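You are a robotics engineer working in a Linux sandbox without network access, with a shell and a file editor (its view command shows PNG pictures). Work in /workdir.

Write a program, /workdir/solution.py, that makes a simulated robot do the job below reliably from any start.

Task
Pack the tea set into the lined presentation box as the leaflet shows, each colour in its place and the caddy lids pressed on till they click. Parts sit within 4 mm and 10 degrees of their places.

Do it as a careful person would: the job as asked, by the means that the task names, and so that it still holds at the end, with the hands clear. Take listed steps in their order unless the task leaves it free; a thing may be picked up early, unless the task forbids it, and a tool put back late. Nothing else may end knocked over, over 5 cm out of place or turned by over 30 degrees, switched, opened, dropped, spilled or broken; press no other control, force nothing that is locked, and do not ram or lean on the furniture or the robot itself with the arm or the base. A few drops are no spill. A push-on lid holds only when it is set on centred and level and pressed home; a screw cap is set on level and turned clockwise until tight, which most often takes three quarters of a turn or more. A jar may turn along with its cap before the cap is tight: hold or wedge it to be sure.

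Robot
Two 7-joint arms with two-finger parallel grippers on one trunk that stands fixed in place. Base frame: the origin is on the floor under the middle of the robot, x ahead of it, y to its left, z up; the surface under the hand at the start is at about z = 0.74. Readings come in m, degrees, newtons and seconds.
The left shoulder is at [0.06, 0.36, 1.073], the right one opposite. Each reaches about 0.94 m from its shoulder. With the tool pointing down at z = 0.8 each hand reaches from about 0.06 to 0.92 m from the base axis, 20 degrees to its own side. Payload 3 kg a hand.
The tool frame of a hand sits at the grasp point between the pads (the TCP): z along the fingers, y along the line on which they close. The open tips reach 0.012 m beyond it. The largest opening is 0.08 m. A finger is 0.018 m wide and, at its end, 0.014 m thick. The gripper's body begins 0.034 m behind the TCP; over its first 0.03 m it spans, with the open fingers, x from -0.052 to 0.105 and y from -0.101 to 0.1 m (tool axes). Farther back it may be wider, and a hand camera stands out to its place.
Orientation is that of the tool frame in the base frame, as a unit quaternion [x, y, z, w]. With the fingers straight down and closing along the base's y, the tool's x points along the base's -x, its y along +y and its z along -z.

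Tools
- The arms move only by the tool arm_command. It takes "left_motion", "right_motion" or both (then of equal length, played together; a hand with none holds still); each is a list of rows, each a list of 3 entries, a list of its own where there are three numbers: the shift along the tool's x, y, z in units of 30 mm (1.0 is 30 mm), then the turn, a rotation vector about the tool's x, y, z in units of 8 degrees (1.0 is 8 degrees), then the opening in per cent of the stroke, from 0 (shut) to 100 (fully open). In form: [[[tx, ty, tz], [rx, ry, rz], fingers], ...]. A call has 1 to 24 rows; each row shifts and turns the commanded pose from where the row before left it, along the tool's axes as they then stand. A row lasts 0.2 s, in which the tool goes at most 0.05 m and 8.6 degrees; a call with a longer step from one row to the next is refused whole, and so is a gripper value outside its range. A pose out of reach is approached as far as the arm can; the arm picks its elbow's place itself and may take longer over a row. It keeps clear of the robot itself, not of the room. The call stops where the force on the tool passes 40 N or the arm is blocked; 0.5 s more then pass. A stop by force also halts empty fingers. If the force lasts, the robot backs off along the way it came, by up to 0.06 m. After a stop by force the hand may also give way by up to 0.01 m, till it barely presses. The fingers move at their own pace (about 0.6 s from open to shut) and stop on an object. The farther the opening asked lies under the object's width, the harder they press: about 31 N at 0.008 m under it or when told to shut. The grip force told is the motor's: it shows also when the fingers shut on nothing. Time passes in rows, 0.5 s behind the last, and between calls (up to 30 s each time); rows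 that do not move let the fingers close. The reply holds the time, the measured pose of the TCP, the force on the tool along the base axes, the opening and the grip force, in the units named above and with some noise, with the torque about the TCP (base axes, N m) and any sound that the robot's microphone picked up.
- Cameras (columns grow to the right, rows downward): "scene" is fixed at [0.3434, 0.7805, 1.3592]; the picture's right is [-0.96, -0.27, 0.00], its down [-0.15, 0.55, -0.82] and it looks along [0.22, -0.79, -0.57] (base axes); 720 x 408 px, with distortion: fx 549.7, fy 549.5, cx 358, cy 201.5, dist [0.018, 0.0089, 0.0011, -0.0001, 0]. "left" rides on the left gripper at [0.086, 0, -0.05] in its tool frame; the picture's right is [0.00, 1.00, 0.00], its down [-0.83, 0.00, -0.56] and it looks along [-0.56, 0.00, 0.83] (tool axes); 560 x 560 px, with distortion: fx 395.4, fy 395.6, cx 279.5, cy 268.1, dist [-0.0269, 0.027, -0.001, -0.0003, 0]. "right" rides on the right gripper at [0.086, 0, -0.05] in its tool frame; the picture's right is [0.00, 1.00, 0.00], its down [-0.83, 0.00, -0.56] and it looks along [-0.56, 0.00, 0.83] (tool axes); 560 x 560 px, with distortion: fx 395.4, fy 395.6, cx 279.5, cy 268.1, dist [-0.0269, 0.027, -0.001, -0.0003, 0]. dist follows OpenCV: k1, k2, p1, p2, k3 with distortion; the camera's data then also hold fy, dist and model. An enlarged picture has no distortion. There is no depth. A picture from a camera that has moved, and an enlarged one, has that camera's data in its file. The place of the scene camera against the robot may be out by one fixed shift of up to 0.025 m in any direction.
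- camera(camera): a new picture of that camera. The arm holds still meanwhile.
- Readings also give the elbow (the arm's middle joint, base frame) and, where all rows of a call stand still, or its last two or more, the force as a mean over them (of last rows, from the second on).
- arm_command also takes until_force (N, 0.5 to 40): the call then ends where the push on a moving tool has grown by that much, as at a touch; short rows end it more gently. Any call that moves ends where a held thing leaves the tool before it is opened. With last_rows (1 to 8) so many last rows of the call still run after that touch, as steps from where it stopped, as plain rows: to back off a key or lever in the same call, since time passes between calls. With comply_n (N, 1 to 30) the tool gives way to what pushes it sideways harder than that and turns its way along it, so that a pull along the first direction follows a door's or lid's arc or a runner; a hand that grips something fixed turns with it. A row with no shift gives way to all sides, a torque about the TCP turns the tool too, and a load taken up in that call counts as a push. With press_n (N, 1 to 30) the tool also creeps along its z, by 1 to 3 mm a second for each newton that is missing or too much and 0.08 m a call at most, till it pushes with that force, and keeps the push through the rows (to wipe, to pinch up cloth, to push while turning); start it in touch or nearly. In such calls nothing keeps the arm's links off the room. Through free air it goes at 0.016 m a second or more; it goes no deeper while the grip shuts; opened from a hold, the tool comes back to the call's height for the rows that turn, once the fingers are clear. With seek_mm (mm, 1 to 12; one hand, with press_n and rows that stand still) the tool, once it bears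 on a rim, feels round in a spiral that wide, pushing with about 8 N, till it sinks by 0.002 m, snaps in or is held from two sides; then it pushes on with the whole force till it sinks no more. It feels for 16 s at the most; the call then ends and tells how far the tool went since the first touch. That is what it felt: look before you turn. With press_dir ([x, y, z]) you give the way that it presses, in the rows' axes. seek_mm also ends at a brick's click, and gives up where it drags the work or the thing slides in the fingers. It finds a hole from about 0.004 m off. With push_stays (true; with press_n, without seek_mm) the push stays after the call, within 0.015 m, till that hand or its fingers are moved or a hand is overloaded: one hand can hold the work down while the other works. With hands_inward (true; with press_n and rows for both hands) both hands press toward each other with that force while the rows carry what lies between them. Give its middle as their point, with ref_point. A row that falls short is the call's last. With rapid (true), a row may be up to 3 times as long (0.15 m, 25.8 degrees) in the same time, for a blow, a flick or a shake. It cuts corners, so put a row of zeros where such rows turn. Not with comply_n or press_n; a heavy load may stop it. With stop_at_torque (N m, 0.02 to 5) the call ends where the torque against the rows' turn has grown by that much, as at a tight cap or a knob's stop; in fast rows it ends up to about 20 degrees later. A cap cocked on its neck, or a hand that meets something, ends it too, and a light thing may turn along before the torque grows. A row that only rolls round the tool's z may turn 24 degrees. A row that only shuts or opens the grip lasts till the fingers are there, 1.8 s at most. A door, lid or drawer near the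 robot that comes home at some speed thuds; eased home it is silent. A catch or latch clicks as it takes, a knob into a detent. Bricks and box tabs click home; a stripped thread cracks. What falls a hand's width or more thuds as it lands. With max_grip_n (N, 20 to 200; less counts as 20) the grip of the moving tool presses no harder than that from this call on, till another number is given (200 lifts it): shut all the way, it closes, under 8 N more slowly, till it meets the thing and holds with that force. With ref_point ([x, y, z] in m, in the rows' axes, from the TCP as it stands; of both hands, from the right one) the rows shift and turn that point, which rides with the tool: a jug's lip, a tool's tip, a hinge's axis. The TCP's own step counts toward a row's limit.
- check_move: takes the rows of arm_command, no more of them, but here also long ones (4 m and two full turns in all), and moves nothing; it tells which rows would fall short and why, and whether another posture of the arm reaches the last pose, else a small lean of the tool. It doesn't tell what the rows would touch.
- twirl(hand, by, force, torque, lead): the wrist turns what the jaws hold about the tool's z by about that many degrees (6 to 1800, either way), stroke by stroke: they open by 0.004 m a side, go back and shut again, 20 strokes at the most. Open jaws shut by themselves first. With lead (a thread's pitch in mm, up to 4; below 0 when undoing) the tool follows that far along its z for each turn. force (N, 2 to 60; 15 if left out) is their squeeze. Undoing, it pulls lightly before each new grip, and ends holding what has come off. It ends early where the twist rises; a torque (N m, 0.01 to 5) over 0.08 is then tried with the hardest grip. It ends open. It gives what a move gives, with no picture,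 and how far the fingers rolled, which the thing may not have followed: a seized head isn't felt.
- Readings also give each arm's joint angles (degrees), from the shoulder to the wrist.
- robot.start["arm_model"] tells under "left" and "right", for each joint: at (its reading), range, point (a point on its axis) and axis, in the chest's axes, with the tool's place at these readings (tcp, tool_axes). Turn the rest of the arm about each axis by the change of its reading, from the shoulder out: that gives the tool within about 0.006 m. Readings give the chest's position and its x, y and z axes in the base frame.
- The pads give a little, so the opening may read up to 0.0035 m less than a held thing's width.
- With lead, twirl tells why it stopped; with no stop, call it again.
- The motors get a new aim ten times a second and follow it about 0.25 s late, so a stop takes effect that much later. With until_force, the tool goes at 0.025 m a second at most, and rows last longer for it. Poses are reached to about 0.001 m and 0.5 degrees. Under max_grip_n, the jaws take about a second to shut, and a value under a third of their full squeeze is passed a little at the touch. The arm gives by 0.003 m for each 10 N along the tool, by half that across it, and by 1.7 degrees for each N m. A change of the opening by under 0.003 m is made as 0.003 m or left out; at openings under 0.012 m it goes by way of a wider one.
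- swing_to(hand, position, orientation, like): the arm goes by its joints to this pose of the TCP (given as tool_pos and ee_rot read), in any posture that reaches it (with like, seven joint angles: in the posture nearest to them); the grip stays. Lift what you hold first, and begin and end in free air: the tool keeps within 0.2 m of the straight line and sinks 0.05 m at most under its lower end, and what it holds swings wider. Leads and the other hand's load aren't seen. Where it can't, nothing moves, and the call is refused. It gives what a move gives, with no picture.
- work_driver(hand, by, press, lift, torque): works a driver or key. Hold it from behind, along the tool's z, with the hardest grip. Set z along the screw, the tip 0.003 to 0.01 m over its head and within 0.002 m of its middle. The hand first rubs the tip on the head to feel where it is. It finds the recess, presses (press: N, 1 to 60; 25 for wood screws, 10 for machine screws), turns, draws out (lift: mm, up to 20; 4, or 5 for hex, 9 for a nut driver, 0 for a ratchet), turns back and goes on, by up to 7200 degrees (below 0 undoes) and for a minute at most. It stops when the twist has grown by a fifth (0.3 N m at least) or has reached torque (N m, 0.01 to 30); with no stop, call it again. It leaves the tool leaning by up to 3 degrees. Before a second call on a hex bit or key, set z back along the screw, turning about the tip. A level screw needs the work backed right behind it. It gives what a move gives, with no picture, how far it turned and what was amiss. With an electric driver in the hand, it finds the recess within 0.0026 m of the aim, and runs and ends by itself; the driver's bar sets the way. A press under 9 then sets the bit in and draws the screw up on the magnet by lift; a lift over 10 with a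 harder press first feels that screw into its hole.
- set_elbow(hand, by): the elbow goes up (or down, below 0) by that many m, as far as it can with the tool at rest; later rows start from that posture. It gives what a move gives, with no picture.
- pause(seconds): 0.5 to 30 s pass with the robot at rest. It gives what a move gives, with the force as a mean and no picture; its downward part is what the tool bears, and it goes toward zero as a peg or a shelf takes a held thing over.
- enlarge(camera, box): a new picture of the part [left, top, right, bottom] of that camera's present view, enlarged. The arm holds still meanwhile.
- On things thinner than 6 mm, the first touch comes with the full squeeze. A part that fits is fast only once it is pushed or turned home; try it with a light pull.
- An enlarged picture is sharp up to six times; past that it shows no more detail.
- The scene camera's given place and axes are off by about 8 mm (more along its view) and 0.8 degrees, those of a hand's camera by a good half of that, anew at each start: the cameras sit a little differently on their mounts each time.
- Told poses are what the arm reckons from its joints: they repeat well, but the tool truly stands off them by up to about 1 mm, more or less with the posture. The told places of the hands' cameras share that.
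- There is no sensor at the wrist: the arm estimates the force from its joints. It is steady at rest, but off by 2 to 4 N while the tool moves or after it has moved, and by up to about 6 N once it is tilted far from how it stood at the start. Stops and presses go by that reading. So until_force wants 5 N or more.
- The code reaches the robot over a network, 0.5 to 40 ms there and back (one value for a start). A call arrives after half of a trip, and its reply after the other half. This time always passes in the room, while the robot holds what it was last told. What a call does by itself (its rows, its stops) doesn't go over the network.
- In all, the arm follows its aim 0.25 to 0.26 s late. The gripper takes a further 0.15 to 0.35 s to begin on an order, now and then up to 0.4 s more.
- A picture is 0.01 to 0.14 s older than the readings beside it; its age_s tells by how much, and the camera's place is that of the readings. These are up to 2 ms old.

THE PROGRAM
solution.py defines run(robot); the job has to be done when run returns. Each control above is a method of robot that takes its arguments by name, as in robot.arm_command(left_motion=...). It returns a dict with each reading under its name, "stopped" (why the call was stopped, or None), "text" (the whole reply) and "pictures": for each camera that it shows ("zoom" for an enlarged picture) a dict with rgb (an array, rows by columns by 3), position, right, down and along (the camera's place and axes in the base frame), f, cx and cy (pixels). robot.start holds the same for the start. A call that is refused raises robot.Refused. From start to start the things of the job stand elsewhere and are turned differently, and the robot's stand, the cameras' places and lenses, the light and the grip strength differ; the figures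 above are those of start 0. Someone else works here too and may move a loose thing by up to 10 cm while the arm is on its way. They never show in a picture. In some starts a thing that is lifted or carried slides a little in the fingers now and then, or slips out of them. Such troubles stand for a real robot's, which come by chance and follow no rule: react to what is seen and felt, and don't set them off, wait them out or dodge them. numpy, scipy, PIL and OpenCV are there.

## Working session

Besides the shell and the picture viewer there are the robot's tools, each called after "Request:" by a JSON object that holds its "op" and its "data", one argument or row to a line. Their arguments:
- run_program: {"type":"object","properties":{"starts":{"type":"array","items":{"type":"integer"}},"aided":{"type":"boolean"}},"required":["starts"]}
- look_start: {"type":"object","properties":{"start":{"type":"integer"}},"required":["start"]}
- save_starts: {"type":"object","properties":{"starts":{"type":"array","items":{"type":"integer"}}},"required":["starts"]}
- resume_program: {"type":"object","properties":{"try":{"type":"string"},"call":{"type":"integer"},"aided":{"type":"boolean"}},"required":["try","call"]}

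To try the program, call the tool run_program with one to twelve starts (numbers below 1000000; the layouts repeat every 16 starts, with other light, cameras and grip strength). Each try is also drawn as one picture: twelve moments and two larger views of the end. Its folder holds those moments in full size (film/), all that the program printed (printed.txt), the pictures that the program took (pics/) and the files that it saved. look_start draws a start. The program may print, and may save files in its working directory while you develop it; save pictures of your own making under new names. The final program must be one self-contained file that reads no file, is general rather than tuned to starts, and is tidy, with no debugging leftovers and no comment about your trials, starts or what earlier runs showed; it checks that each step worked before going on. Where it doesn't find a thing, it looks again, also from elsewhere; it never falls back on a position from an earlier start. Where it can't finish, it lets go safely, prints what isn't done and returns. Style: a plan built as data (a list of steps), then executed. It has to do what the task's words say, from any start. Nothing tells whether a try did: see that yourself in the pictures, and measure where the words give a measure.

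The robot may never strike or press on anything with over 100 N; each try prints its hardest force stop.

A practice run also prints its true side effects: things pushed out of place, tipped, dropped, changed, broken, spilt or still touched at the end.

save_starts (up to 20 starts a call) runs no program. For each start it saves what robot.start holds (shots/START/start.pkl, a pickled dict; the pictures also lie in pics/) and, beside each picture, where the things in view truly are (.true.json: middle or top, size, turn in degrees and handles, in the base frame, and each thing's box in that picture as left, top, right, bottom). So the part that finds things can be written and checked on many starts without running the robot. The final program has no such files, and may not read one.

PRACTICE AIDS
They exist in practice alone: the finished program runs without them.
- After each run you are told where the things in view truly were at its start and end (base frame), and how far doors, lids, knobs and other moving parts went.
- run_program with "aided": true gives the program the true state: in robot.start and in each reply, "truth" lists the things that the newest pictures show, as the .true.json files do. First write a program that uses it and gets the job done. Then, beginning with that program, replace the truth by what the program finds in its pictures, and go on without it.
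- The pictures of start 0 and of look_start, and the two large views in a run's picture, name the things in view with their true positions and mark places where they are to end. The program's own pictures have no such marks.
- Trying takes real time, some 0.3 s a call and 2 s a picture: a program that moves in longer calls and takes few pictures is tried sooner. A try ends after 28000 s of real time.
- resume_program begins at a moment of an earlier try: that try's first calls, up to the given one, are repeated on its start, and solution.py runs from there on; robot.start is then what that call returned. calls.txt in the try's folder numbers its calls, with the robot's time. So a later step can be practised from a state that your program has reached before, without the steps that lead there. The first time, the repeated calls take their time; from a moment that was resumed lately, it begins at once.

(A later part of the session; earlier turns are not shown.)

```bash
cd /workdir; cat src/00_head* src/10_shapes* src/15_set*
```

```text
"""Packs the tea set into its lined presentation box, step by step as the leaflet shows."""

import contextlib
import copy
import functools
import itertools
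from collections import namedtuple

import cv2
import numpy as np
from scipy.ndimage import gaussian_filter1d
from scipy.optimize import linear_sum_assignment
from scipy.spatial import cKDTree
from scipy.spatial.transform import Rotation

MM = 0.001
UP = np.array([0.0, 0.0, 1.0])
DOWN = np.diag([-1.0, 1.0, -1.0])       # the tool with its fingers down, closing along the base's y

# The gripper's body, its camera and the wrist, as boxes (lowest corner, highest corner) in the tool's frame
HAND_BOXES = np.array([
    [[-20, -101, -107], [20, 101, -34]], [[-32, -55, -107], [32, 55, -70]], [[-52, -17, -77], [-20, 17, -40]],
    [[73, -14, -80], [110, 14, -42]], [[20, -6, -100], [80, 6, -70]], [[-70, -70, -280], [70, 70, -107]]]) * MM


# ---------------------------------------------------------------------------
# Geometry: poses are 4 x 4 matrices, angles are in degrees
# ---------------------------------------------------------------------------

def unit(vectors):
    return vectors / np.maximum(np.linalg.norm(vectors, axis=-1, keepdims=True), 1e-12)


def dot(a, b):
    return (a * b).sum(-1)


def wrap(angle):
    return (angle + 180) % 360 - 180


def frame(rotation, position):
    rotation, position = np.asarray(rotation, float), np.asarray(position, float)
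    pose = np.zeros(np.broadcast_shapes(rotation.shape[:-2], position.shape[:-1]) + (4, 4))
    pose[..., :3, :3], pose[..., :3, 3], pose[..., 3, 3] = rotation, position, 1
    return pose


def turn_matrix(vectors):
    """Rotation matrices of rotation vectors that are given in degrees."""
    vectors = np.asarray(vectors, float)
    return Rotation.from_rotvec(np.radians(vectors.reshape(-1, 3))).as_matrix().reshape(vectors.shape + (3,))


def level(x, y, z, yaw=0.0):
    return frame(turn_matrix(np.multiply.outer(yaw, UP)), [x, y, z])


def inverse(pose):
    back = np.swapaxes(pose[..., :3, :3], -1, -2)
    return frame(back, -(back @ pose[..., :3, 3:])[..., 0])


def apply(pose, points):
    return points @ pose[:3, :3].T + pose[:3, 3]


def twisted(pose, twist, pivot):
    """The pose shifted by twist[:3] and turned about the pivot by twist[3:] (radians)."""
    turn = Rotation.from_rotvec(twist[3:]).as_matrix()
    return frame(turn, pivot + twist[:3] - turn @ pivot) @ pose


def raised(pose, height, way=UP):
    return frame(np.eye(3), np.multiply.outer(height, way)) @ pose


def backed(tool, distance):
    """The tool drawn back along its fingers."""
    return tool @ level(0, 0, -distance)


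def yaw_of(pose):
    return np.degrees(np.arctan2(pose[..., 1, 0], pose[..., 0, 0]))


def lean_of(pose):
    return np.degrees(np.arccos(np.clip(pose[..., 2, 2], -1, 1)))


def alike(poses, pose, distance, angle):
    change = inverse(pose) @ poses
    cosine = (np.trace(change[..., :3, :3], axis1=-2, axis2=-1) - 1) / 2
    return (np.linalg.norm(change[..., :3, 3], axis=-1) < distance) & (cosine > np.cos(np.radians(angle)))


def attitude(angles):
    """The tool's rotation for (yaw, pitch, roll); a positive pitch swings the fingers away from the camera."""
    yaw, pitch, roll = np.moveaxis(np.asarray(angles, float), -1, 0)
    return turn_matrix(np.multiply.outer(yaw, UP)) @ turn_matrix(np.stack([roll, -pitch, 0 * yaw], -1)) @ DOWN


def angles_of(rotation):
    """The inverse of attitude(), with the yaw between -180 and 180."""
    turn = rotation @ DOWN
    yaw = np.degrees(np.arctan2(turn[..., 1, 0] - turn[..., 0, 1], turn[..., 0, 0] + turn[..., 1, 1]))
    swing = turn_matrix(np.multiply.outer(-yaw, UP)) @ turn
    swing = np.degrees(Rotation.from_matrix(swing.reshape(-1, 3, 3)).as_rotvec()).reshape(yaw.shape + (3,))
    return np.stack([yaw, -swing[..., 1], swing[..., 0]], -1)


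def bounds(points):
    return np.array([points.min(0), points.max(0)])


def corners(box, margin=0.0):
    """The eight corners of a box that is given as (lowest corner, highest corner)."""
    return np.array(list(itertools.product(*zip(box[0] - margin, box[1] + margin))))


def finger_boxes(width):
    """Both fingers at this opening, as boxes in the tool's frame."""
    one = np.array([[[-9, 0, -8], [9, 14.5, 12]], [[-10, 1, -15], [10, 20, -8]], [[-11, 6, -34], [11, 27, -15]]]) * MM
    one[:, :, 1] += width / 2
    other = one.copy()
    other[:, :, 1] = -one[:, ::-1, 1]
    return np.vstack([one, other])


def gaps(points, tools, boxes, limit):
    """For each tool pose, the least gap between the points and boxes that ride with it, up to a limit."""
    def within(columns, low, high):
        return columns[:, ((columns > low[:, None]) & (columns < high[:, None])).all(0)]

    least = np.full(len(tools), limit)
    if not len(tools):
        return least
    back, boxes = tools[:, :3, :3].transpose(0, 2, 1), np.asarray(boxes)
    halves, middles = (boxes[:, 1] - boxes[:, 0]) / 2, boxes.mean(1) @ back + tools[:, None, :3, 3]
    extents = (halves + limit) @ np.abs(back)
    lows, highs = (middles - extents).min(0), (middles + extents).max(0)
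    nearby = within(np.ascontiguousarray(points.T), lows.min(0), highs.max(0))
    for k, half in enumerate(halves):
        near = within(nearby, lows[k], highs[k])
        for first in range(0, near.shape[1], 1000):
            local = back @ near[:, first:first + 1000] - back @ middles[:, k, :, None]
            least = np.minimum(least, (np.abs(local) - half[:, None]).max(1).min(1))
    return least


def box_gaps(boxes, poses, others):
    """For each pose, the least gap between boxes that stand still and others that ride with the pose."""
    def shadows(axes, boxes):
        return axes @ boxes.mean(1).T, np.abs(axes) @ (boxes[:, 1] - boxes[:, 0]).T / 2

    sides = poses[:, :3, :3].transpose(0, 2, 1)
    axes = unit(np.hstack([0 * sides + np.eye(3), sides, *(np.cross(sides, axis) for axis in np.eye(3))]))
    (middles, halves), (far_middles, far_halves) = shadows(axes, boxes), shadows(axes @ poses[:, :3, :3], others)
    apart = np.abs(middles[..., None] - (far_middles + axes @ poses[:, :3, 3:])[:, :, None])
    return (apart - halves[..., None] - far_halves[:, :, None]).max(1).min((1, 2))


def crowding(gap):
    """The price of working with so small a gap."""
    return np.interp(gap / MM, [1.5, 2.5, 4, 7], [5, 2.2, 0.7, 0], left=np.inf)


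# ---------------------------------------------------------------------------
# Shapes: outline(eye) gives the edges that a camera sees, plan those that are searched for from above,
# and skin the points that the hand has to keep off. A shape's origin is the middle of its foot.
# ---------------------------------------------------------------------------

def ring(radius, height, count, centre=(0, 0)):
    """Points and tangents round a level circle."""
    angle = np.arange(count) * 2 * np.pi / count
    cos, sin = np.cos(angle), np.sin(angle)
    return np.c_[centre[0] + radius * cos, centre[1] + radius * sin, np.full(count, height)], np.c_[-sin, cos, 0 * cos]


def loop(points):
    """Points and tangents round a closed curve."""
    return points, unit(np.roll(points, -1, 0) - np.roll(points, 1, 0))


def line(start, end, spacing):
    """Points and tangents along a straight edge, short of its ends."""
    start, end = np.array(start, float), np.array(end, float)
    count = max(3, round(np.linalg.norm(end - start) / spacing))
    return start + np.outer((np.arange(count) + 1) / (count + 1), end - start), np.tile(unit(end - start), (count, 1))


def oblong(x, y, length, width, height, spacing):
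    ends = [(x + i * length / 2, y + j * width / 2, height) for i, j in ((-1, -1), (1, -1), (1, 1), (-1, 1))]
    return joined(line(ends[k - 1], ends[k], spacing) for k in range(4))


def joined(curves):
    return tuple(np.vstack(column) for column in zip(*curves))


def sifted(curve, keep):
    return curve[0][keep], curve[1][keep]


def resampled(path, spacing):
    """A polyline's own points, and more between them so that no gap is wider than the spacing."""
    pieces = [np.linspace(a, b, int(np.linalg.norm(b - a) / spacing) + 1, endpoint=False)
              for a, b in zip(path, path[1:])]
    return np.vstack(pieces + [path[-1]])


def block_skin(low, high, spacing=4 * MM):
    """Points on the top and sides of a block."""
    axes = [np.linspace(a, b, int((b - a) / spacing) + 2) for a, b in zip(low, high)]
    grid = np.stack(np.meshgrid(*axes), -1).reshape(-1, 3)
    return grid[(grid[:, :2] == low[:2]).any(1) | (grid == high).any(1)]


class Round:
    """A turned part, in mm: its outer profile as (radius, height), and as `mouth` a height and the radii that show
    there from above. It may have sharp circles (radius, height[, x]), rounded brims of which only the near side
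    shows, tubes that stand out from it (x, height, radius), a beak that juts out from its top along x, and the radii
    of further rings on its sole."""

    def __init__(self, profile, mouth, circles=(), brims=(), tubes=(), beak=0.0, sole=()):
        self.profile = resampled(np.array(profile) * MM, 3 * MM)
        self.height, self.beak = self.profile[:, 1].max(), beak * MM
        self.hull = np.vstack([self.flared(ring(r, z, 72)[0]) for r, z in np.array(profile) * MM])
        self.circles = [ring(r * MM, z * MM, int(14 + 1.4 * r), (sum(x) * MM, 0)) for r, z, *x in circles]
        self.openings = np.array([circle for circle in circles if len(circle) == 2]).reshape(-1, 2) * MM
        self.brims = [loop(self.flared(ring(r * MM, z * MM, 60)[0])) for r, z in brims]
        self.tubes = [np.insert(resampled(np.array(tube) * MM, 2.5 * MM), 1, 0, axis=1) for tube in tubes]
        self.plan = joined(ring(r * MM, mouth[0] * MM, 60) for r in mouth[1:])
        self.sole = joined(ring(r * MM, 0, int(14 + 1.4 * r)) for r in (profile[0][0], *sole))
        widest = np.maximum.accumulate(self.profile[::-1, 0])[::-1]
        skin = [self.flared(ring(r, z, int(r / (0.6 * MM)) + 1)[0]) for r, z in zip(widest, self.profile[:, 1])]
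        skin += [tube[:, :3] + tube[:, 3:] * way for tube in self.tubes for way in np.vstack([np.eye(3), -np.eye(3)])]
        self.skin = np.vstack(skin + [ring(0.4 * widest[-1], self.height, 6)[0]])
        self.span = np.hypot(self.skin[:, 0], self.skin[:, 1]).max()

    def flared(self, points):
        bulge = np.exp(-(np.arctan2(points[:, 1], points[:, 0]) / 0.23) ** 2) * (points[:, 2] > self.height - 3 * MM)
        return points + self.beak * bulge[:, None] * unit(points * [1, 1, 0])

    def inside(self, points):
        """How far points lie within the outer profile."""
        radius = np.interp(points[..., 2], *self.profile.T[::-1], left=0, right=0)
        return radius - np.hypot(points[..., 0], points[..., 1])

    def outline(self, eye):
        curves = [self.silhouette(eye)] + [self.tube_sides(tube, eye) for tube in self.tubes]
        if eye[2] > self.height:
            curves += [sifted(circle, self.shows_through(circle[0], eye)) for circle in self.circles]
            curves += [sifted(brim, dot(unit(brim[0] * [1, 1, 0]), unit(eye - brim[0])) > 0.05) for brim in self.brims]
        curve = joined(curves + [self.sole] * int(eye[2] < 0))
        for tube in self.tubes:
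            rays, balls = unit(eye - curve[0])[:, None], tube[:, :3] - curve[0][:, None]
            covers = (np.linalg.norm(np.cross(balls, rays), axis=2) < 0.85 * tube[:, 3]) & (dot(balls, rays) > 3 * MM)
            curve = sifted(curve, ~covers.any(1))
        return curve

    def shows_through(self, points, eye):
        """Whether each point is seen through all the openings above it."""
        share = (self.openings[:, 1] - points[:, 2:]) / (eye[2] - points[:, 2:])
        passing = np.linalg.norm(points[:, None, :2] + share[..., None] * (eye - points)[:, None, :2], axis=2)
        return ((passing < self.openings[:, 0] - 0.5 * MM) | (share < 1e-6)).all(1)

    def silhouette(self, eye):
        ahead = unit(self.height / 2 * UP - eye)
        right = unit(np.cross(ahead, [0.1, 0.9, 0.4]))
        rays = self.hull - eye
        flat = rays @ np.c_[right, np.cross(ahead, right)] / (rays @ ahead)[:, None]
        rim = cv2.convexHull(flat.astype(np.float32), returnPoints=False)[:, 0]
        rim = np.r_[rim, rim[0]]
        arc = np.r_[0, np.linalg.norm(np.diff(flat[rim], axis=0), axis=1).cumsum()]
        marks = (np.arange(72) + 0.5) * arc[-1] / 72
        after = np.searchsorted(arc, marks)
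        start, end = self.hull[rim[after - 1]], self.hull[rim[after]]
        points = start + (end - start) * ((marks - arc[after - 1]) / (arc[after] - arc[after - 1]))[:, None]
        real = (np.abs(self.inside(points)) < 0.25 * MM) | (np.linalg.norm(end - start, axis=1) < 4 * MM)
        return sifted((points, unit(end - start)), real)

    def tube_sides(self, tube, eye):
        along = unit(np.gradient(tube[:, :3], axis=0))
        side = tube[:, 3:] * unit(np.cross(along, eye - tube[:, :3]))
        points, along = np.vstack([tube[:, :3] + side, tube[:, :3] - side]), np.vstack([along, along])
        sight = points[:, None] + unit(eye - points)[:, None] * np.arange(0, 80, 4)[:, None] * MM
        return sifted((points, along), (self.inside(sight) < 0).all(1))


class Angular:
    """A block (length, width, height) with rounded edges. It may have a channel (length, width) in its top that is
    open toward x, or a disc of some radius inlaid in each of its faces across x. All in mm."""

    def __init__(self, size, rounding=0.0, channel=(0, 0), disc=0):
        half, self.rounding = np.array(size) * [0.5, 0.5, 1] * MM, rounding * MM
        low, high = half * [-1, -1, 0], half
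        self.height, self.span, self.skin = high[2], np.hypot(*high[:2]), block_skin(low, high)
        self.hull, self.edges, self.inlays = corners((low, high)), [], []
        core, (length, width) = corners((low, high), -self.rounding), np.array(channel) * MM
        for a, b in itertools.combinations(core, 2):
            if (a != b).sum() == 1 and not (length and (np.minimum(a, b) == core[-1])[::2].all()):
                faces = np.diag(np.where(a == core[-1], 1.0, -1.0))[a == b]
                self.edges.append((faces, *line(a, b, min(3 * MM, np.linalg.norm(b - a) / 12))))
        if length:
            ends = [(high[0] - x * length, y * width / 2, high[2]) for x, y in ((0, 1), (1, 1), (1, -1), (0, -1))]
            self.inlays += [(UP, *line(a, b, min(3 * MM, np.abs(np.subtract(a, b)).max() / 6)))
                            for a, b in zip(ends, ends[1:])]
        self.plan = joined([oblong(0, 0, *np.array(size) * MM, 3 * MM)] + [inlay[1:] for inlay in self.inlays])
        for side in (-1, 1) if disc else ():
            points = ring(disc * MM, side * high[0], 40)[0][:, ::-1] + high[2] / 2 * UP
            self.inlays.append((np.array([side, 0, 0]), *loop(points)))

    def outline(self, eye):
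        curves = [(points, along) for face, points, along in self.inlays if face @ unit(eye - points[0]) > 0.15]
< truncated lines 316-349 >
...ted(self.brim, beyond)])


class Board:
    """The leaflet on its stand. Its origin is the middle of its lower edge and it leans back along x."""

    def __init__(self):
        foot, rise = np.array([0, 210, 5]) * MM, 300 * MM * turn_matrix([0, 28, 0])[:, 2]
        ends = [foot * [1, -1, 1], foot, foot + rise, foot * [1, -1, 1] + rise]
        self.height, self.span = ends[2][2], 0.3
        self.edges = joined(line(ends[k - 1], ends[k], 12 * MM) for k in range(4))
        self.plan = line(ends[0], ends[1], 3 * MM)
        face = np.linspace(np.linspace(ends[0], ends[1], 61), np.linspace(ends[3], ends[2], 61), 61).reshape(-1, 3)
        sides = [face[np.abs(face[:, 1]) == 210 * MM] * [1, 1, share] for share in np.linspace(0.03, 0.95, 14)]
        self.skin = np.vstack([face, *sides])

    def outline(self, eye):
        return self.edges


# ---------------------------------------------------------------------------
# The tea set: what each part looks like, where it may be held, and where it belongs
# ---------------------------------------------------------------------------

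# shape:  its geometry;  paint: points that show its colour
# marks:  (points, weights for red, green and blue) that answer most when the part's turn is guessed right
# grasps: the ways to hold it, cheapest first;  clasps(): the ways for when it has fallen
# turns:  the turns at which it looks the same, or None if it is round;  spins: its poses with another side up alike
Kind = namedtuple("Kind", "shape paint marks grasps clasps turns spins", defaults=(None, (), (), (), (0,), ()))

# tools: tool poses in the part's frame, each with its price;  holds: the part's pose in the tool's frame once gripped
# plays: how much wider than the part the fingers may open;  rough grasps only serve to fetch a part nearer
Grasps = namedtuple("Grasps", "prices tools holds width plays rough")

PITCHES = (0, 7, -7, 14, -14, 21, -21, -27, -33, -38)
CONTACTS = [(0, 2, 0), (0, 6, 0.4), (0, 10.3, 1.5), (5.5, 9.5, 3), (-5.5, 9.5, 3)]
WIDEST = 80


def pinches(width, plays, lows, yaws, spots=(0,), rolls=(0,), price=0.0, pitches=PITCHES, short=0, aside=0, skew=0):
    """Grasps across a width at spots along the part's x, with the pads reaching down to each (height, price).

    The tool may stop short of the spot. It may also stand aside or close at a skew; the pads then push the part home.
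    """
    x, yaw, roll = np.array(list(itertools.product(spots, yaws, rolls)), float).T
    plays = np.unique(np.minimum(np.array(plays) + 2 * abs(aside) + abs(skew), WIDEST - width))[::-1]
    price = price + np.abs(x) / 30 + np.abs(roll) / 8 + abs(aside) / 6 + abs(skew) / 10

    def tools(low, pitch, heading, aside):
        rotation = attitude(np.c_[heading, np.full(len(x), pitch), roll])
        height = low + np.abs(rotation[:, 2]) @ [9, -width / 2, 12]
        return frame(rotation, (np.c_[x, 0 * x, height] + level(0, 0, 0, heading)[:, :3, :2] @ [short, aside]) * MM)

    return [Grasps(price + low_price + abs(pitch) / 12, tools(low, pitch, yaw + skew, aside),
                   inverse(tools(low, pitch, yaw, 0)), width * MM, plays * MM, bool(short or any(rolls)))
            for (low, low_price), pitch in itertools.product(lows, pitches)]


def stretches(width, plays, lows, yaws, short=11, asides=(0, 12, -12), skews=(0,), **more):
    """Grasps with the very tips of the fingers and the hand laid far over, for parts at the end of the arm's reach."""
    return [grasps for aside, skew in itertools.product(asides, skews) for grasps in pinches(
        width, plays, [(low, k) for k, low in enumerate(lows)], yaws, price=3, pitches=(-27, -32, -36, -40, -45),
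        short=short, aside=aside, skew=skew, **more)]


def off_axis(angle):
    """The tool's yaws at which the fingers close at least this far from a handle or spout."""
    return ANY_YAW[np.abs(ANY_YAW % 180 - 90) >= angle]


def wall_pinches(radius, height):
    """Grasps of a vessel's wall, with one finger inside it; as they shut, the fingers draw it toward the hand."""
    yaw, side = np.array(list(itertools.product(ANY_YAW, (1, -1)))).T

    def tools(pitch, roll, reach):
        rotation = attitude(np.c_[yaw, np.full(len(yaw), pitch), roll * side])
        inner_pad = rotation[..., 1] * reach * side[:, None] + 7 * rotation[..., 2]
        return frame(rotation, ((height - 4.5) * UP - inner_pad) * MM)

    return [Grasps(np.full(len(yaw), 6 + abs(pitch) / 12 + roll / 8), tools(pitch, roll, opening / 2 + 9),
                   inverse(tools(pitch, 0, radius)), 5 * MM, np.array([opening - 5]) * MM, True)
            for pitch in (0, -14, -21, -24, -27, -33) for roll, opening in ((0, WIDEST), (6, WIDEST), (12, 48))]


def about_middle(shape, vectors):
    turns, middle = turn_matrix(vectors), shape.height / 2 * UP
    return frame(turns, middle - turns @ middle)


def right_way_up(poses, spins, up):
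    """Of the poses that look just like each of these, the one whose top points most nearly this way."""
    options = poses[:, None] @ spins
    return options[np.arange(len(poses)), (options[..., :3, 2] @ up).argmax(1)]


def clasps(shape, spins, width, heights, turns=None, spots=(0,), contacts=CONTACTS):
    """Grasps across a width from every side: the tool closes along the part's y, with a contact (x, z, price) of its
    pads on a spot of the part's x at one of the heights, and is then turned about the part's middle."""
    plays = np.minimum([20, 12, 6], WIDEST - width)
    turns = about_middle(shape, np.outer(ALL_ROUND, UP) if turns is None else turns)[:, None]
    for height, pitch, (x, z, price) in itertools.product(heights, range(0, 360, 15), contacts):
        tools = frame(attitude([0, pitch, 0]), np.array([(spot, 0, height) for spot in spots]) * MM)
        tools = (turns @ tools @ level(-x * MM, 0, -z * MM)).reshape(-1, 4, 4)
        room = np.min([gaps(shape.skin, tools, finger_boxes((width + play) * MM), 7 * MM) for play in plays[:2]], 0)
        yield Grasps(price + crowding(room + MM), tools, right_way_up(inverse(tools), spins, -UP), width * MM,
                     plays * MM, False)


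def clear_of(shape, grasps):
    """The grasps, priced by how near the hand comes to the part itself."""
    prices = grasps.prices + crowding(gaps(shape.skin, inverse(grasps.holds), HAND_BOXES, 7 * MM))
    if grasps.rough:
        prices += crowding(gaps(shape.skin, grasps.tools, finger_boxes(grasps.width + grasps.plays[-1]), 4 * MM))
    keep = np.isfinite(prices)
    return grasps._replace(prices=prices[keep], tools=grasps.tools[keep], holds=grasps.holds[keep])


def kind(shape, paint, grasps, fallen, marks=(), turns=None, wall=None, spins=((0, 0, 0),)):
    def ranked(options):
        return sorted((option for option in options if len(option.prices)), key=lambda option: option.prices.min())

    spins = about_middle(shape, spins)
    return Kind(shape, np.vstack([curve[0] for curve in paint]) * MM,
                [(np.array(points, float) * MM, np.array(weights, float)) for points, weights in marks],
                ranked([clear_of(shape, option) for option in grasps]
                       + (wall_pinches(wall, shape.height / MM) if wall else [])),
                functools.cache(lambda: ranked(clear_of(shape, option) for way in fallen
                                               for option in clasps(shape, spins, *way))), turns, spins)


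ALL_ROUND = np.arange(0, 360, 10)
ANY_YAW = np.arange(0, 360, 4)
QUARTERS = np.outer((0, 90, 180, 270), (1, 0, 0))
VENT_IN_VIEW = np.arange(50, 320, 10)
CELADON = (-1, 0.3, 0.7)

BOX = Kind(Case())
LEAFLET = Kind(Board())
RACK = Kind(Angular((104, 70, 16)))
CUP = kind(Round([(13, 0), (13.3, 2.5), (18.5, 5.5), (21.4, 11), (22.4, 17), (22.8, 23), (23.8, 24.7), (24.2, 25.8),
                  (23.6, 27.2), (22.3, 27.7)], mouth=(26, 24, 20.2), brims=[(20.2, 26), (24.1, 25.7)], sole=[10.1]),
           [ring(22, 27.3, 16), ring(18, 20, 16)],
           pinches(48, (18, 10, 5), [(16, 0), (18, 0.4), (20.5, 1.5)], ALL_ROUND)
           + stretches(48, (18, 10), (13,), ANY_YAW), [(46.5, (15, 20))], wall=21.5)
CADDY = kind(Round([(22.3, 0), (23, 0.7), (23, 49.6), (22.6, 50)], mouth=(50, 23, 20.3), circles=[(20.3, 50)]),
             [ring(21.6, 50, 24)],
             pinches(46, (18, 10, 5), [(30, 0), (37, 1)], ALL_ROUND) + stretches(46, (18, 10), (29,), ANY_YAW),
             [(46, (10, 25, 40))], wall=21)
CADDY_LID = kind(Round([(19, 0), (19, 5.9), (23.1, 6), (23.1, 15.6), (22.7, 16.6), (21.7, 17), (0, 17.1)],
                       mouth=(15, 23.1)),
                 [ring(14, 17, 16)],
                 pinches(46.2, (18, 10, 5), [(8.5, 0)], ALL_ROUND) + stretches(46.2, (18, 10), (4,), ANY_YAW, short=9),
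                 [(46.2, (9, 12))])
LID_PUSHES = pinches(0, (12,), [(17, 0)], ALL_ROUND)
PITCHER = kind(Round([(21, 0), (24.4, 3), (25.7, 8), (26.2, 15), (25.8, 22), (25, 30), (24.3, 38), (24.4, 44),
                      (25.1, 47), (25.1, 47.7)], mouth=(48, 25, 22.1), brims=[(22.1, 47.7), (25.1, 47.4)], beak=3.3),
               [ring(23.5, 48, 24)],
               pinches(50, (18, 10, 6), [(27.5, 0), (33, 0.5), (39, 1.5)], off_axis(28))
               + stretches(50, (22,), (22,), ANY_YAW, asides=(0, 10, -10)), [(51.5, (14, 28))],
               marks=[([(27, y, 47.7) for y in (-1.5, 0, 1.5)], CELADON),
                      ([(23.5, y, 47.7) for y in (-1, 1)], (0, 0, -0.5))], turns=(0,), wall=23)
STRAINER = kind(Round([(12.5, 0), (20, 12.6), (29, 12.7), (29, 20)], mouth=(19, 29, 27, 17.7),
                      circles=[(26.9, 20), (17.9, 14.5), (11.5, 3.3)], brims=[(29, 20)]),
                [ring(21, 14.5, 16), ring(28, 20, 16)],
                pinches(58, (16, 10, 5), [(5, 0), (9, 0.3), (12.5, 1)], ALL_ROUND)
                + stretches(58, (16, 10), (5,), ANY_YAW, asides=(0, 7, -7)), [(58, (14, 17))])
POT_LID = kind(Round([(13.6, 0), (13.6, 6), (17.3, 6.1), (17.7, 7.2), (16.2, 8.9), (10, 12), (3.2, 13.5), (3, 17),
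                      (4.5, 19.5), (5, 21.5), (4.5, 24.5), (2.5, 26.5), (0, 27)], mouth=(7.5, 17.6),
                     circles=[(1.7, 12, 8.7)], brims=[(17.6, 7.5)], tubes=[[(0, 18, 3.5), (0, 22, 5)]]),
               [ring(13, 11, 16)], pinches(10.5, (16, 8), [(15.5, 0), (17.5, 1)], VENT_IN_VIEW)
               + pinches(10.5, (16, 8), [(15.5, 0), (17.5, 1)], np.setdiff1d(ALL_ROUND, VENT_IN_VIEW), price=1.5)
               + stretches(10.5, (16, 8), (15,), ANY_YAW, short=5), [(35, (7,)), (10.5, (22,))],
               marks=[(ring(0.7, 12, 5, (8.7, 0))[0], (0, -0.5, -0.5))], turns=(0,))
HANDLE = [(-27, 39.3, 5.8), (-32, 41.6, 5.4), (-38, 42.3, 5), (-43.4, 39.8, 4.5), (-46.4, 34.4, 4.1), (-46.8, 28.5, 3.8),
          (-45.3, 23.2, 3.9), (-41.9, 19, 4.2), (-37.4, 15.7, 4.4), (-30, 13.5, 4.8)]
SPOUT = [(28.5, 26, 10), (30.3, 38, 7.8), (33.8, 46.5, 4.4)]
TEAPOT = kind(Round([(20, 0), (21, 2.5), (27, 7), (30, 13), (31.5, 19), (31.8, 25), (31, 31), (28.9, 37), (25.7, 42),
                     (21.5, 45.5), (19.3, 47.9), (18.6, 48.7)], mouth=(47, 19.5, 15),
                    circles=[(15.1, 46.7), (18.2, 48.7)], tubes=[HANDLE, SPOUT]),
              [ring(24, 43, 16)],
              pinches(63.2, (16, 10, 5), [(16.5, 0), (19.5, 0.7)], off_axis(28))
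              + stretches(63.2, (18,), (14, 20), off_axis(22), asides=(0, 2, -2), rolls=range(-10, 11, 5)),
              [(63.2, (20, 26), np.outer(ANY_YAW, UP))],
              marks=[([(x, 0, z) for x, z, _ in HANDLE[2:8]], CELADON)], turns=(0,))
COASTER = kind(Angular((7, 54, 54), rounding=1.8, disc=20), [line((0, -26, 54), (0, 26, 54), 3)],
               pinches(7, (10, 3.6), [(40, 0), (45, 1)], (90, 270))
               + pinches(54, (16, 8), [(38, 0)], (0, 180), price=4),
               [(54, (17, 27, 37), QUARTERS), (7, (27,), [(0, 0, 90), (0, 0, 270)], (-14, 0, 14),
                                               [(0, 18, 0), (0, 23, 0.3), (0, 29, 1)])],
               turns=(0, 180), spins=QUARTERS)
SCOOP = kind(Angular((114, 16, 19.5), rounding=0.6, channel=(102, 10.3)),
             [line((-55, y, 19.5), (55, y, 19.5), 5) for y in (-6.5, 6.5)],
             pinches(16, (14, 6), [(11, 0), (14, 1), (15.6, 3)], (0, 180), range(-48, 49, 16))
             + pinches(16, (22, 12), [(8, 0), (11, 0.3), (14, 1)], (0, 180), range(-51, 52, 17), range(-20, 21, 4), 1.5)
             + stretches(16, (20,), (4, 10.5), (0, 180), 9, (0,), range(-40, 41, 20), spots=range(-36, 37, 12),
                         rolls=range(-12, 13, 6)),
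             [(width, (9.75,), QUARTERS[k::2], range(-45, 46, 15)) for k, width in enumerate((16, 19.5))],
             marks=[([(x, 0, 19.5) for x in (-55, -52, -49, -47)], (1, 0, -0.5))], turns=(0,))
SCOOP_RAKES = pinches(0, (12,), [(15, 0)], (90, 270), range(-28, 43, 7), pitches=(-30, -35, -40, -45))

# Colours as tint() gives them.
GLAZE, BAMBOO = (0.0, -0.31, -0.41), (-0.13, 0.09, 0.19)
PARTS = {
    "pitcher": (PITCHER, GLAZE), "teapot": (TEAPOT, GLAZE), "strainer": (STRAINER, GLAZE), "pot lid": (POT_LID, GLAZE),
    "red caddy": (CADDY, (-0.48, 0.46, 0.07)), "green caddy": (CADDY, (-0.46, -0.35, -0.24)),
    "red lid": (CADDY_LID, (-0.5, 0.69, 0.13)), "green lid": (CADDY_LID, (-0.47, -0.51, -0.32)),
    "white cup": (CUP, (0.21, -0.12, -0.3)), "yellow cup": (CUP, (-0.09, 0.03, 0.36)),
    "pink cup": (CUP, (0.02, 0.16, -0.17)), "green cup": (CUP, (-0.27, -0.35, -0.23)),
    "blue cup": (CUP, (-0.43, -0.28, -0.71)), "black cup": (CUP, (-0.74, -0.08, -0.29)),
    "scoop": (SCOOP, BAMBOO), **{f"coaster {number}": (COASTER, BAMBOO) for number in (1, 2, 3, 4)},
}

# A part goes onto its base with its foot at seat = (x, y, z in mm, turn). It first can touch the base `entry` mm above
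# that, and may be let go `slack` mm above it. Steps of one stage may be taken in any order.
Step = namedtuple("Step", "stage part base seat entry slack click", defaults=(14, 0, False))

PLAN = [
    Step(1, "pitcher", "box", (62, 64, 10, -90)),
    Step(1, "teapot", "box", (-28, 64, 10, 0)),
    Step(2, "strainer", "pitcher", (0, 0, 35, 0), entry=12.7),
    Step(2, "pot lid", "teapot", (0, 0, 40.5, 0), entry=8.5),
    Step(3, "red caddy", "box", (-131, 64, 10, 0)),
    Step(3, "green caddy", "box", (131, 64, 10, 0)),
    Step(4, "red lid", "red caddy", (0, 0, 44, 0), entry=6, click=True),
    Step(4, "green lid", "green caddy", (0, 0, 44, 0), entry=6, click=True),
    Step(5, "green cup", "box", (-128, -74, 10, 0), slack=2),
    Step(5, "white cup", "box", (-128, -12, 10, 0), slack=2),
    Step(5, "yellow cup", "box", (-64, -12, 10, 0), slack=2),
    Step(5, "blue cup", "box", (-64, -74, 10, 0), slack=2),
    Step(5, "pink cup", "box", (0, -12, 10, 0), slack=2),
    Step(5, "black cup", "box", (0, -74, 10, 0), slack=2),
    Step(6, "scoop", "box", (98, -78, 10, 0), slack=4.5),
    Step(6, "coaster 1", "box", (62, -8, 10, 0)),
    Step(6, "coaster 2", "box", (87, -8, 10, 0)),
    Step(6, "coaster 3", "box", (112, -8, 10, 0)),
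    Step(6, "coaster 4", "box", (137, -8, 10, 0)),
]
```

```bash
cd /workdir; sed -n 145,201p src/10_shapes.py; cat src/40_reach.py
```

```text
            self.inlays.append((np.array([side, 0, 0]), *loop(points)))

    def outline(self, eye):
        curves = [(points, along) for face, points, along in self.inlays if face @ unit(eye - points[0]) > 0.15]
        for faces, points, along in self.edges:
            ray, out = unit(eye - points[0]), faces.sum(0)
            if (faces @ ray).max() > 0.03:
                side = unit(np.cross(along[0], ray))
                side = unit(out) if (faces @ ray).min() > 0.03 else side * np.sign(side @ out)
                curves.append((points + self.rounding * side, along))
        return joined(curves)


class Case:
    """The presentation box. Its x runs along the long side and its y toward the back."""
    LINING, FLOOR = 24 * MM, 10 * MM
    HOLES = [(-131, 64, 23.9), (-28, 64, 30.4), (62, 64, 26.9), (131, 64, 23.9)] + [
        (x, y, 23.1) for y in (-12, -74) for x in (-128, -64, 0)]
    SLOTS = [(x, -8, 8.45, 55.9) for x in (62, 87, 112, 137)] + [(98, -78, 118, 18.9)]

    def __init__(self):
        self.half, self.height, self.span = np.array([168, 111]) * MM, 38 * MM, 202 * MM
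        self.plan = joined([ring(r * MM, self.LINING, 36, (x * MM, y * MM)) for x, y, r in self.HOLES]
                           + [oblong(*np.array(slot) * MM, self.LINING, 5 * MM) for slot in self.SLOTS])
        walls = block_skin(np.r_[-self.half, 0], np.r_[self.half, self.height])
        walls = walls[(np.abs(walls[:, :2]) == self.half).any(1)]
        inner = walls[walls[:, 2] > self.LINING] * np.r_[1 - 3 * MM / self.half, 1]
        lining = block_skin(np.r_[-self.half, self.LINING], np.r_[self.half, self.LINING], 6 * MM)
        self.skin = np.vstack([walls, inner, np.unique(lining, axis=0)])
        self.inlay = joined([self.plan, oblong(0, 0, *(2 * self.half - 6 * MM), self.LINING, 6 * MM)])
        self.brim = oblong(0, 0, *(2 * self.half), 37.6 * MM, 8 * MM)

    def outline(self, eye):
        points = self.inlay[0]
        at_wall = points + (eye - points) * (self.height - self.LINING) / (eye[2] - self.LINING)
        clear = (np.abs(at_wall[:, :2]) < self.half - 4 * MM).all(1)
        beyond = (np.cross(self.brim[1], UP) * unit(eye - self.brim[0])).sum(1) < -0.05
        return joined([sifted(self.inlay, clear), sifted(self.brim, beyond)])


class Board:
    """The leaflet on its stand. Its origin is the middle of its lower edge and it leans back along x."""

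    def __init__(self):
        foot, rise = np.array([0, 210, 5]) * MM, 300 * MM * turn_matrix([0, 28, 0])[:, 2]
        ends = [foot * [1, -1, 1], foot, foot + rise, foot * [1, -1, 1] + rise]
        self.height, self.span = ends[2][2], 0.3
        self.edges = joined(line(ends[k - 1], ends[k], 12 * MM) for k in range(4))
        self.plan = line(ends[0], ends[1], 3 * MM)
        face = np.linspace(np.linspace(ends[0], ends[1], 61), np.linspace(ends[3], ends[2], 61), 61).reshape(-1, 3)
        sides = [face[np.abs(face[:, 1]) == 210 * MM] * [1, 1, share] for share in np.linspace(0.03, 0.95, 14)]
        self.skin = np.vstack([face, *sides])

    def outline(self, eye):
        return self.edges


# ---------------------------------------------------------------------------
# Reach and room: which poses a hand can take, and how it gets from one to another.
# A stance is a tool pose as (x, y, z, yaw, pitch, roll), with the yaw counted the way the wrist has to turn.
# ---------------------------------------------------------------------------

RELEASE_PLAYS = np.array([12, 6, 2.4]) * MM


def pose_of(stances):
    return frame(attitude(stances[..., 3:]), stances[..., :3])


def between(start, end, stride, turn):
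    """Evenly spaced stances after the start, up to the end, no further apart than the stride and the turn."""
    change = end - start
    count = int(max(np.linalg.norm(change[:3]) / stride, np.linalg.norm(change[3:]) / turn)) + 1
    return np.linspace(start, end, count + 1)[1:]


class Arm:
    """The reach of one arm with its elbow up."""
    UPPER, FORE, FLANGE, OFFSET = 0.3266, 0.3928, 0.207, 0.088

    def __init__(self, shoulder):
        self.shoulder, self.side = np.array(shoulder), np.sign(shoulder[1])

    def forearm(self, wrist):
        span = np.linalg.norm(wrist, axis=-1)
        bend = np.arccos(np.clip((span ** 2 + self.FORE ** 2 - self.UPPER ** 2) / (2 * span * self.FORE), -1, 1))
        slope = (np.arcsin(wrist[..., 2] / span) - bend - np.radians(12.1))[..., None]
        return np.cos(slope) * unit(wrist * [1, 1, 0]) + np.sin(slope) * UP

    def posture(self, tools):
        """The wrist's place as seen from the shoulder, and how far it swings, bends and twists from mid-range."""
        ahead = tools[..., :3, 2]
        flange = tools[..., :3, 3] - self.FLANGE * ahead - self.shoulder
        across = unit(np.cross(ahead, flange * [1, 1, 0]))
        out = np.cross(across, ahead)
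        forearm = self.forearm(flange - self.OFFSET * out)
        bend = np.arctan2(dot(forearm, out), dot(forearm, ahead))
        swing = np.arctan2(dot(forearm, across), np.maximum(dot(forearm, out), 0.25))
        twist = np.degrees(np.arctan2(dot(tools[..., :3, 0], across), -dot(tools[..., :3, 0], out)))
        wrist = flange - self.OFFSET * (np.cos(swing)[..., None] * out + np.sin(swing)[..., None] * across)
        return wrist, self.side * np.degrees(swing), np.degrees(bend), wrap(self.side * twist + 45)

    def strain(self, tools):
        """The price of holding these poses; infinite where the arm can't."""
        wrist, swing, bend, twist = self.posture(tools)
        return (np.interp(np.linalg.norm(wrist, axis=-1), [0.2, 0.69, 0.71, 0.7178], [0, 0, 0.6, 2], np.inf, np.inf)
                + np.interp(np.abs(swing), [15, 45], [0, 2], right=np.inf)
                + np.interp(bend, [-15, 0, 12], [6, 3, 0], left=np.inf)
                + np.interp(np.abs(twist), [159, 161], [0, 0.5], right=np.inf)
                + np.interp(np.abs(twist + swing), [140, 159, 164, 205], [0, 1, 4, 6], right=np.inf)
                + np.interp(self.side * tools[..., 1, 3], [-0.28, -0.1], [1, 0], left=np.inf))

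    def stance(self, tools):
        angles = angles_of(tools[..., :3, :3])
        out = tools[..., :3, 3] - self.shoulder
        middle = np.degrees(np.arctan2(out[..., 1], out[..., 0])) - 45 * self.side
        angles[..., 0] = middle + wrap(angles[..., 0] - middle)
        return np.concatenate([tools[..., :3, 3], angles], -1)

    def drawn_in(self, stance, radius):
        """The stance moved toward the shoulder till it is within this radius of it."""
        out = (stance[:3] - self.shoulder)[:2]
        return np.r_[self.shoulder[:2] + out * min(1, radius / np.linalg.norm(out)), stance[2:]]


def meeting(giver, taker, relative, place):
    """The price and the giver's tool pose for a hand-over: both tools point inward, and no wrist is twisted far."""
    across, side = giver.side * unit(relative[:3, 2] - UP), np.array([0, 1, 0])
    square = turn_matrix(np.degrees(np.arccos(across @ side)) * unit(np.cross(across, side)))
    tools, price = frame(turn_matrix(np.outer(ALL_ROUND, side)) @ square, place), 0
    for arm, poses in ((giver, tools), (taker, tools @ relative)):
        price += (np.interp(arm.side * arm.stance(poses)[:, 3], [-215, -160, -30, 80, 95], [9, 0.3, 0, 0.3, 9])
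                  + np.interp(poses[:, 0, 2], [-0.6, -0.3, 0.1, 0.5, 0.8], [9, 0.2, 0, 0.2, 9])
                  + np.interp(poses[:, 2, 2], [0, 0.3], [0, 9]))
    return max(0, price.min() - 1), tools[price.argmin()]


class Room:
    """What a hand has to keep off: the table, things at given poses, and the clutter, whose outline is only rough."""

    def __init__(self, scene, poses):
        points = np.vstack([np.zeros(3)] + [apply(pose, thing.shape.skin) for thing, pose in poses.items()]) - MM * UP
        self.table, self.points, self.clutter = scene.table, np.asfortranarray(points), np.asfortranarray(scene.clutter)
        self.tall = cKDTree(self.points[self.points[:, 2] > self.table + 0.035])

    def gap(self, tools, boxes, limit):
        boxes, rise = np.asarray(boxes), tools[:, 2, :3]
        lowest = (rise @ boxes.sum(1).T - np.abs(rise) @ (boxes[:, 1] - boxes[:, 0]).T).min(1) / 2 + tools[:, 2, 3]
        return np.minimum(gaps(self.points, tools, boxes, limit), lowest - self.table + MM)

    def body_gap(self, arm, tools, limit):
        wrist = arm.shoulder + arm.posture(tools)[0]
        return np.minimum(self.gap(tools, HAND_BOXES, limit), self.tall.query(wrist, distance_upper_bound=0.1)[0] - 0.075)

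    def rate(self, arm, tools, grasps, letting_go=False):
        """The price of gripping or letting go at each tool pose, and the opening that leaves the most room there."""
        plays, ease = (RELEASE_PLAYS, 1.2 * MM) if letting_go else (grasps.plays, 0)
        price, opening = arm.strain(tools), np.zeros(len(tools))
        live = np.isfinite(price)
        if live.any():
            price[live] += crowding(self.body_gap(arm, tools[live], 7 * MM))
            live = np.isfinite(price)
        if live.any():
            fingers = [finger_boxes(grasps.width + play) for play in plays]
            room = np.array([self.gap(tools[live], boxes, min(play / 2 + MM, 7 * MM))
                             for boxes, play in zip(fingers, plays)])
            clutter = gaps(self.clutter, tools[live], [*HAND_BOXES, *fingers[0]], 10 * MM)
            price[live] += crowding(room.max(0) + ease) + np.interp(clutter / MM, [-5, 0, 10], [10, 3, 0], np.inf)
            opening[live] = grasps.width + plays[room.argmax(0)]
        return price, opening

    def route(self, arm, start, goal, boxes, loaded):
        """Stances from one tool pose to another: up, across as low as is safe, and down. The boxes ride along."""
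        ends, whole = np.array([start, goal]), [*HAND_BOXES, *boxes]
        end_gaps = gaps(self.clutter, ends, whole, 0.02)
        lowest = self.table + 0.06 - (np.vstack([corners(box) for box in boxes]) @ start[2, :3]).min()
        start, goal = arm.stance(start), arm.stance(goal)
        best, best_price = None, 18
        for price, across in crossings(arm, start, goal, lowest, loaded):
            if price >= best_price:
                continue
            stances = np.vstack([across[0]] + [between(a, b, 0.02, 7) for a, b in zip(across, across[1:])])
            tools, away = pose_of(stances), np.linalg.norm(stances[:, None, :3] - ends[:, :3, 3], axis=2)
            price += arm.strain(tools[~alike(tools, ends[0], 0.01, 5)]).max(initial=0) / 3
            price += 20 * (np.abs(arm.stance(tools) - stances).max() > 90)
            if price < best_price:      # near its ends the way can't be clearer of the clutter than they are
                clutter = (gaps(self.clutter, tools, whole, 0.02) - (end_gaps + away / 6).min(1).clip(max=0)).min()
                price += np.interp(clutter / MM, [-3, 0, 8, 20], [20, 7, 2.5, 0])
            if price < best_price:
                gap = min(self.body_gap(arm, tools, 0.02).min(), self.gap(tools, boxes, 0.02).min())
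                price += np.interp(gap / MM, [-3, 2, 8, 20], [20, 8, 3, 0])
            if price < best_price:
                best, best_price = [start, *across, goal], price
        if best is None:
            raise Trouble("there is no clear way for the hand")
        return best


def crossings(arm, start, goal, lowest, loaded):
    """Ways across from above one stance to above another, each with its price: plain ones, then random detours."""
    def above(end, height):
        return np.r_[end[:2], max(end[2], lowest + height), end[3:]]

    for height, (detour, radius), upright in itertools.product(
            (0, 0.02, 0.04, 0.07, 0.11, 0.16, 0.23), enumerate((1.0, 0.76, 0.68, 0.6)), range(2 - loaded)):
        first, last = above(start, height), above(goal, height)
        inner = [arm.drawn_in(end, radius) * ([1, 1, 1, 1, 0, 0] if upright else 1) for end in (first, last)]
        yield 8 * height + 0.3 * detour + 0.2 * upright, [first, *inner, last]
    chance = np.random.default_rng(0)
    for _ in range(600):
        ends = np.array([above(end, chance.uniform(-0.04, 0.09)) for end in (start, goal)])
        shifts = chance.normal(size=(2, 6)) * chance.uniform(size=(2, 1)) * [0.12, 0.12, 0.08, 25, 0, 0]
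        shifts[:, 2] = np.abs(shifts[:, 2])
        yield 1.5 + 4 * np.linalg.norm(shifts[:, :3], axis=1).sum(), [ends[0], *(ends + shifts), ends[1]]
```

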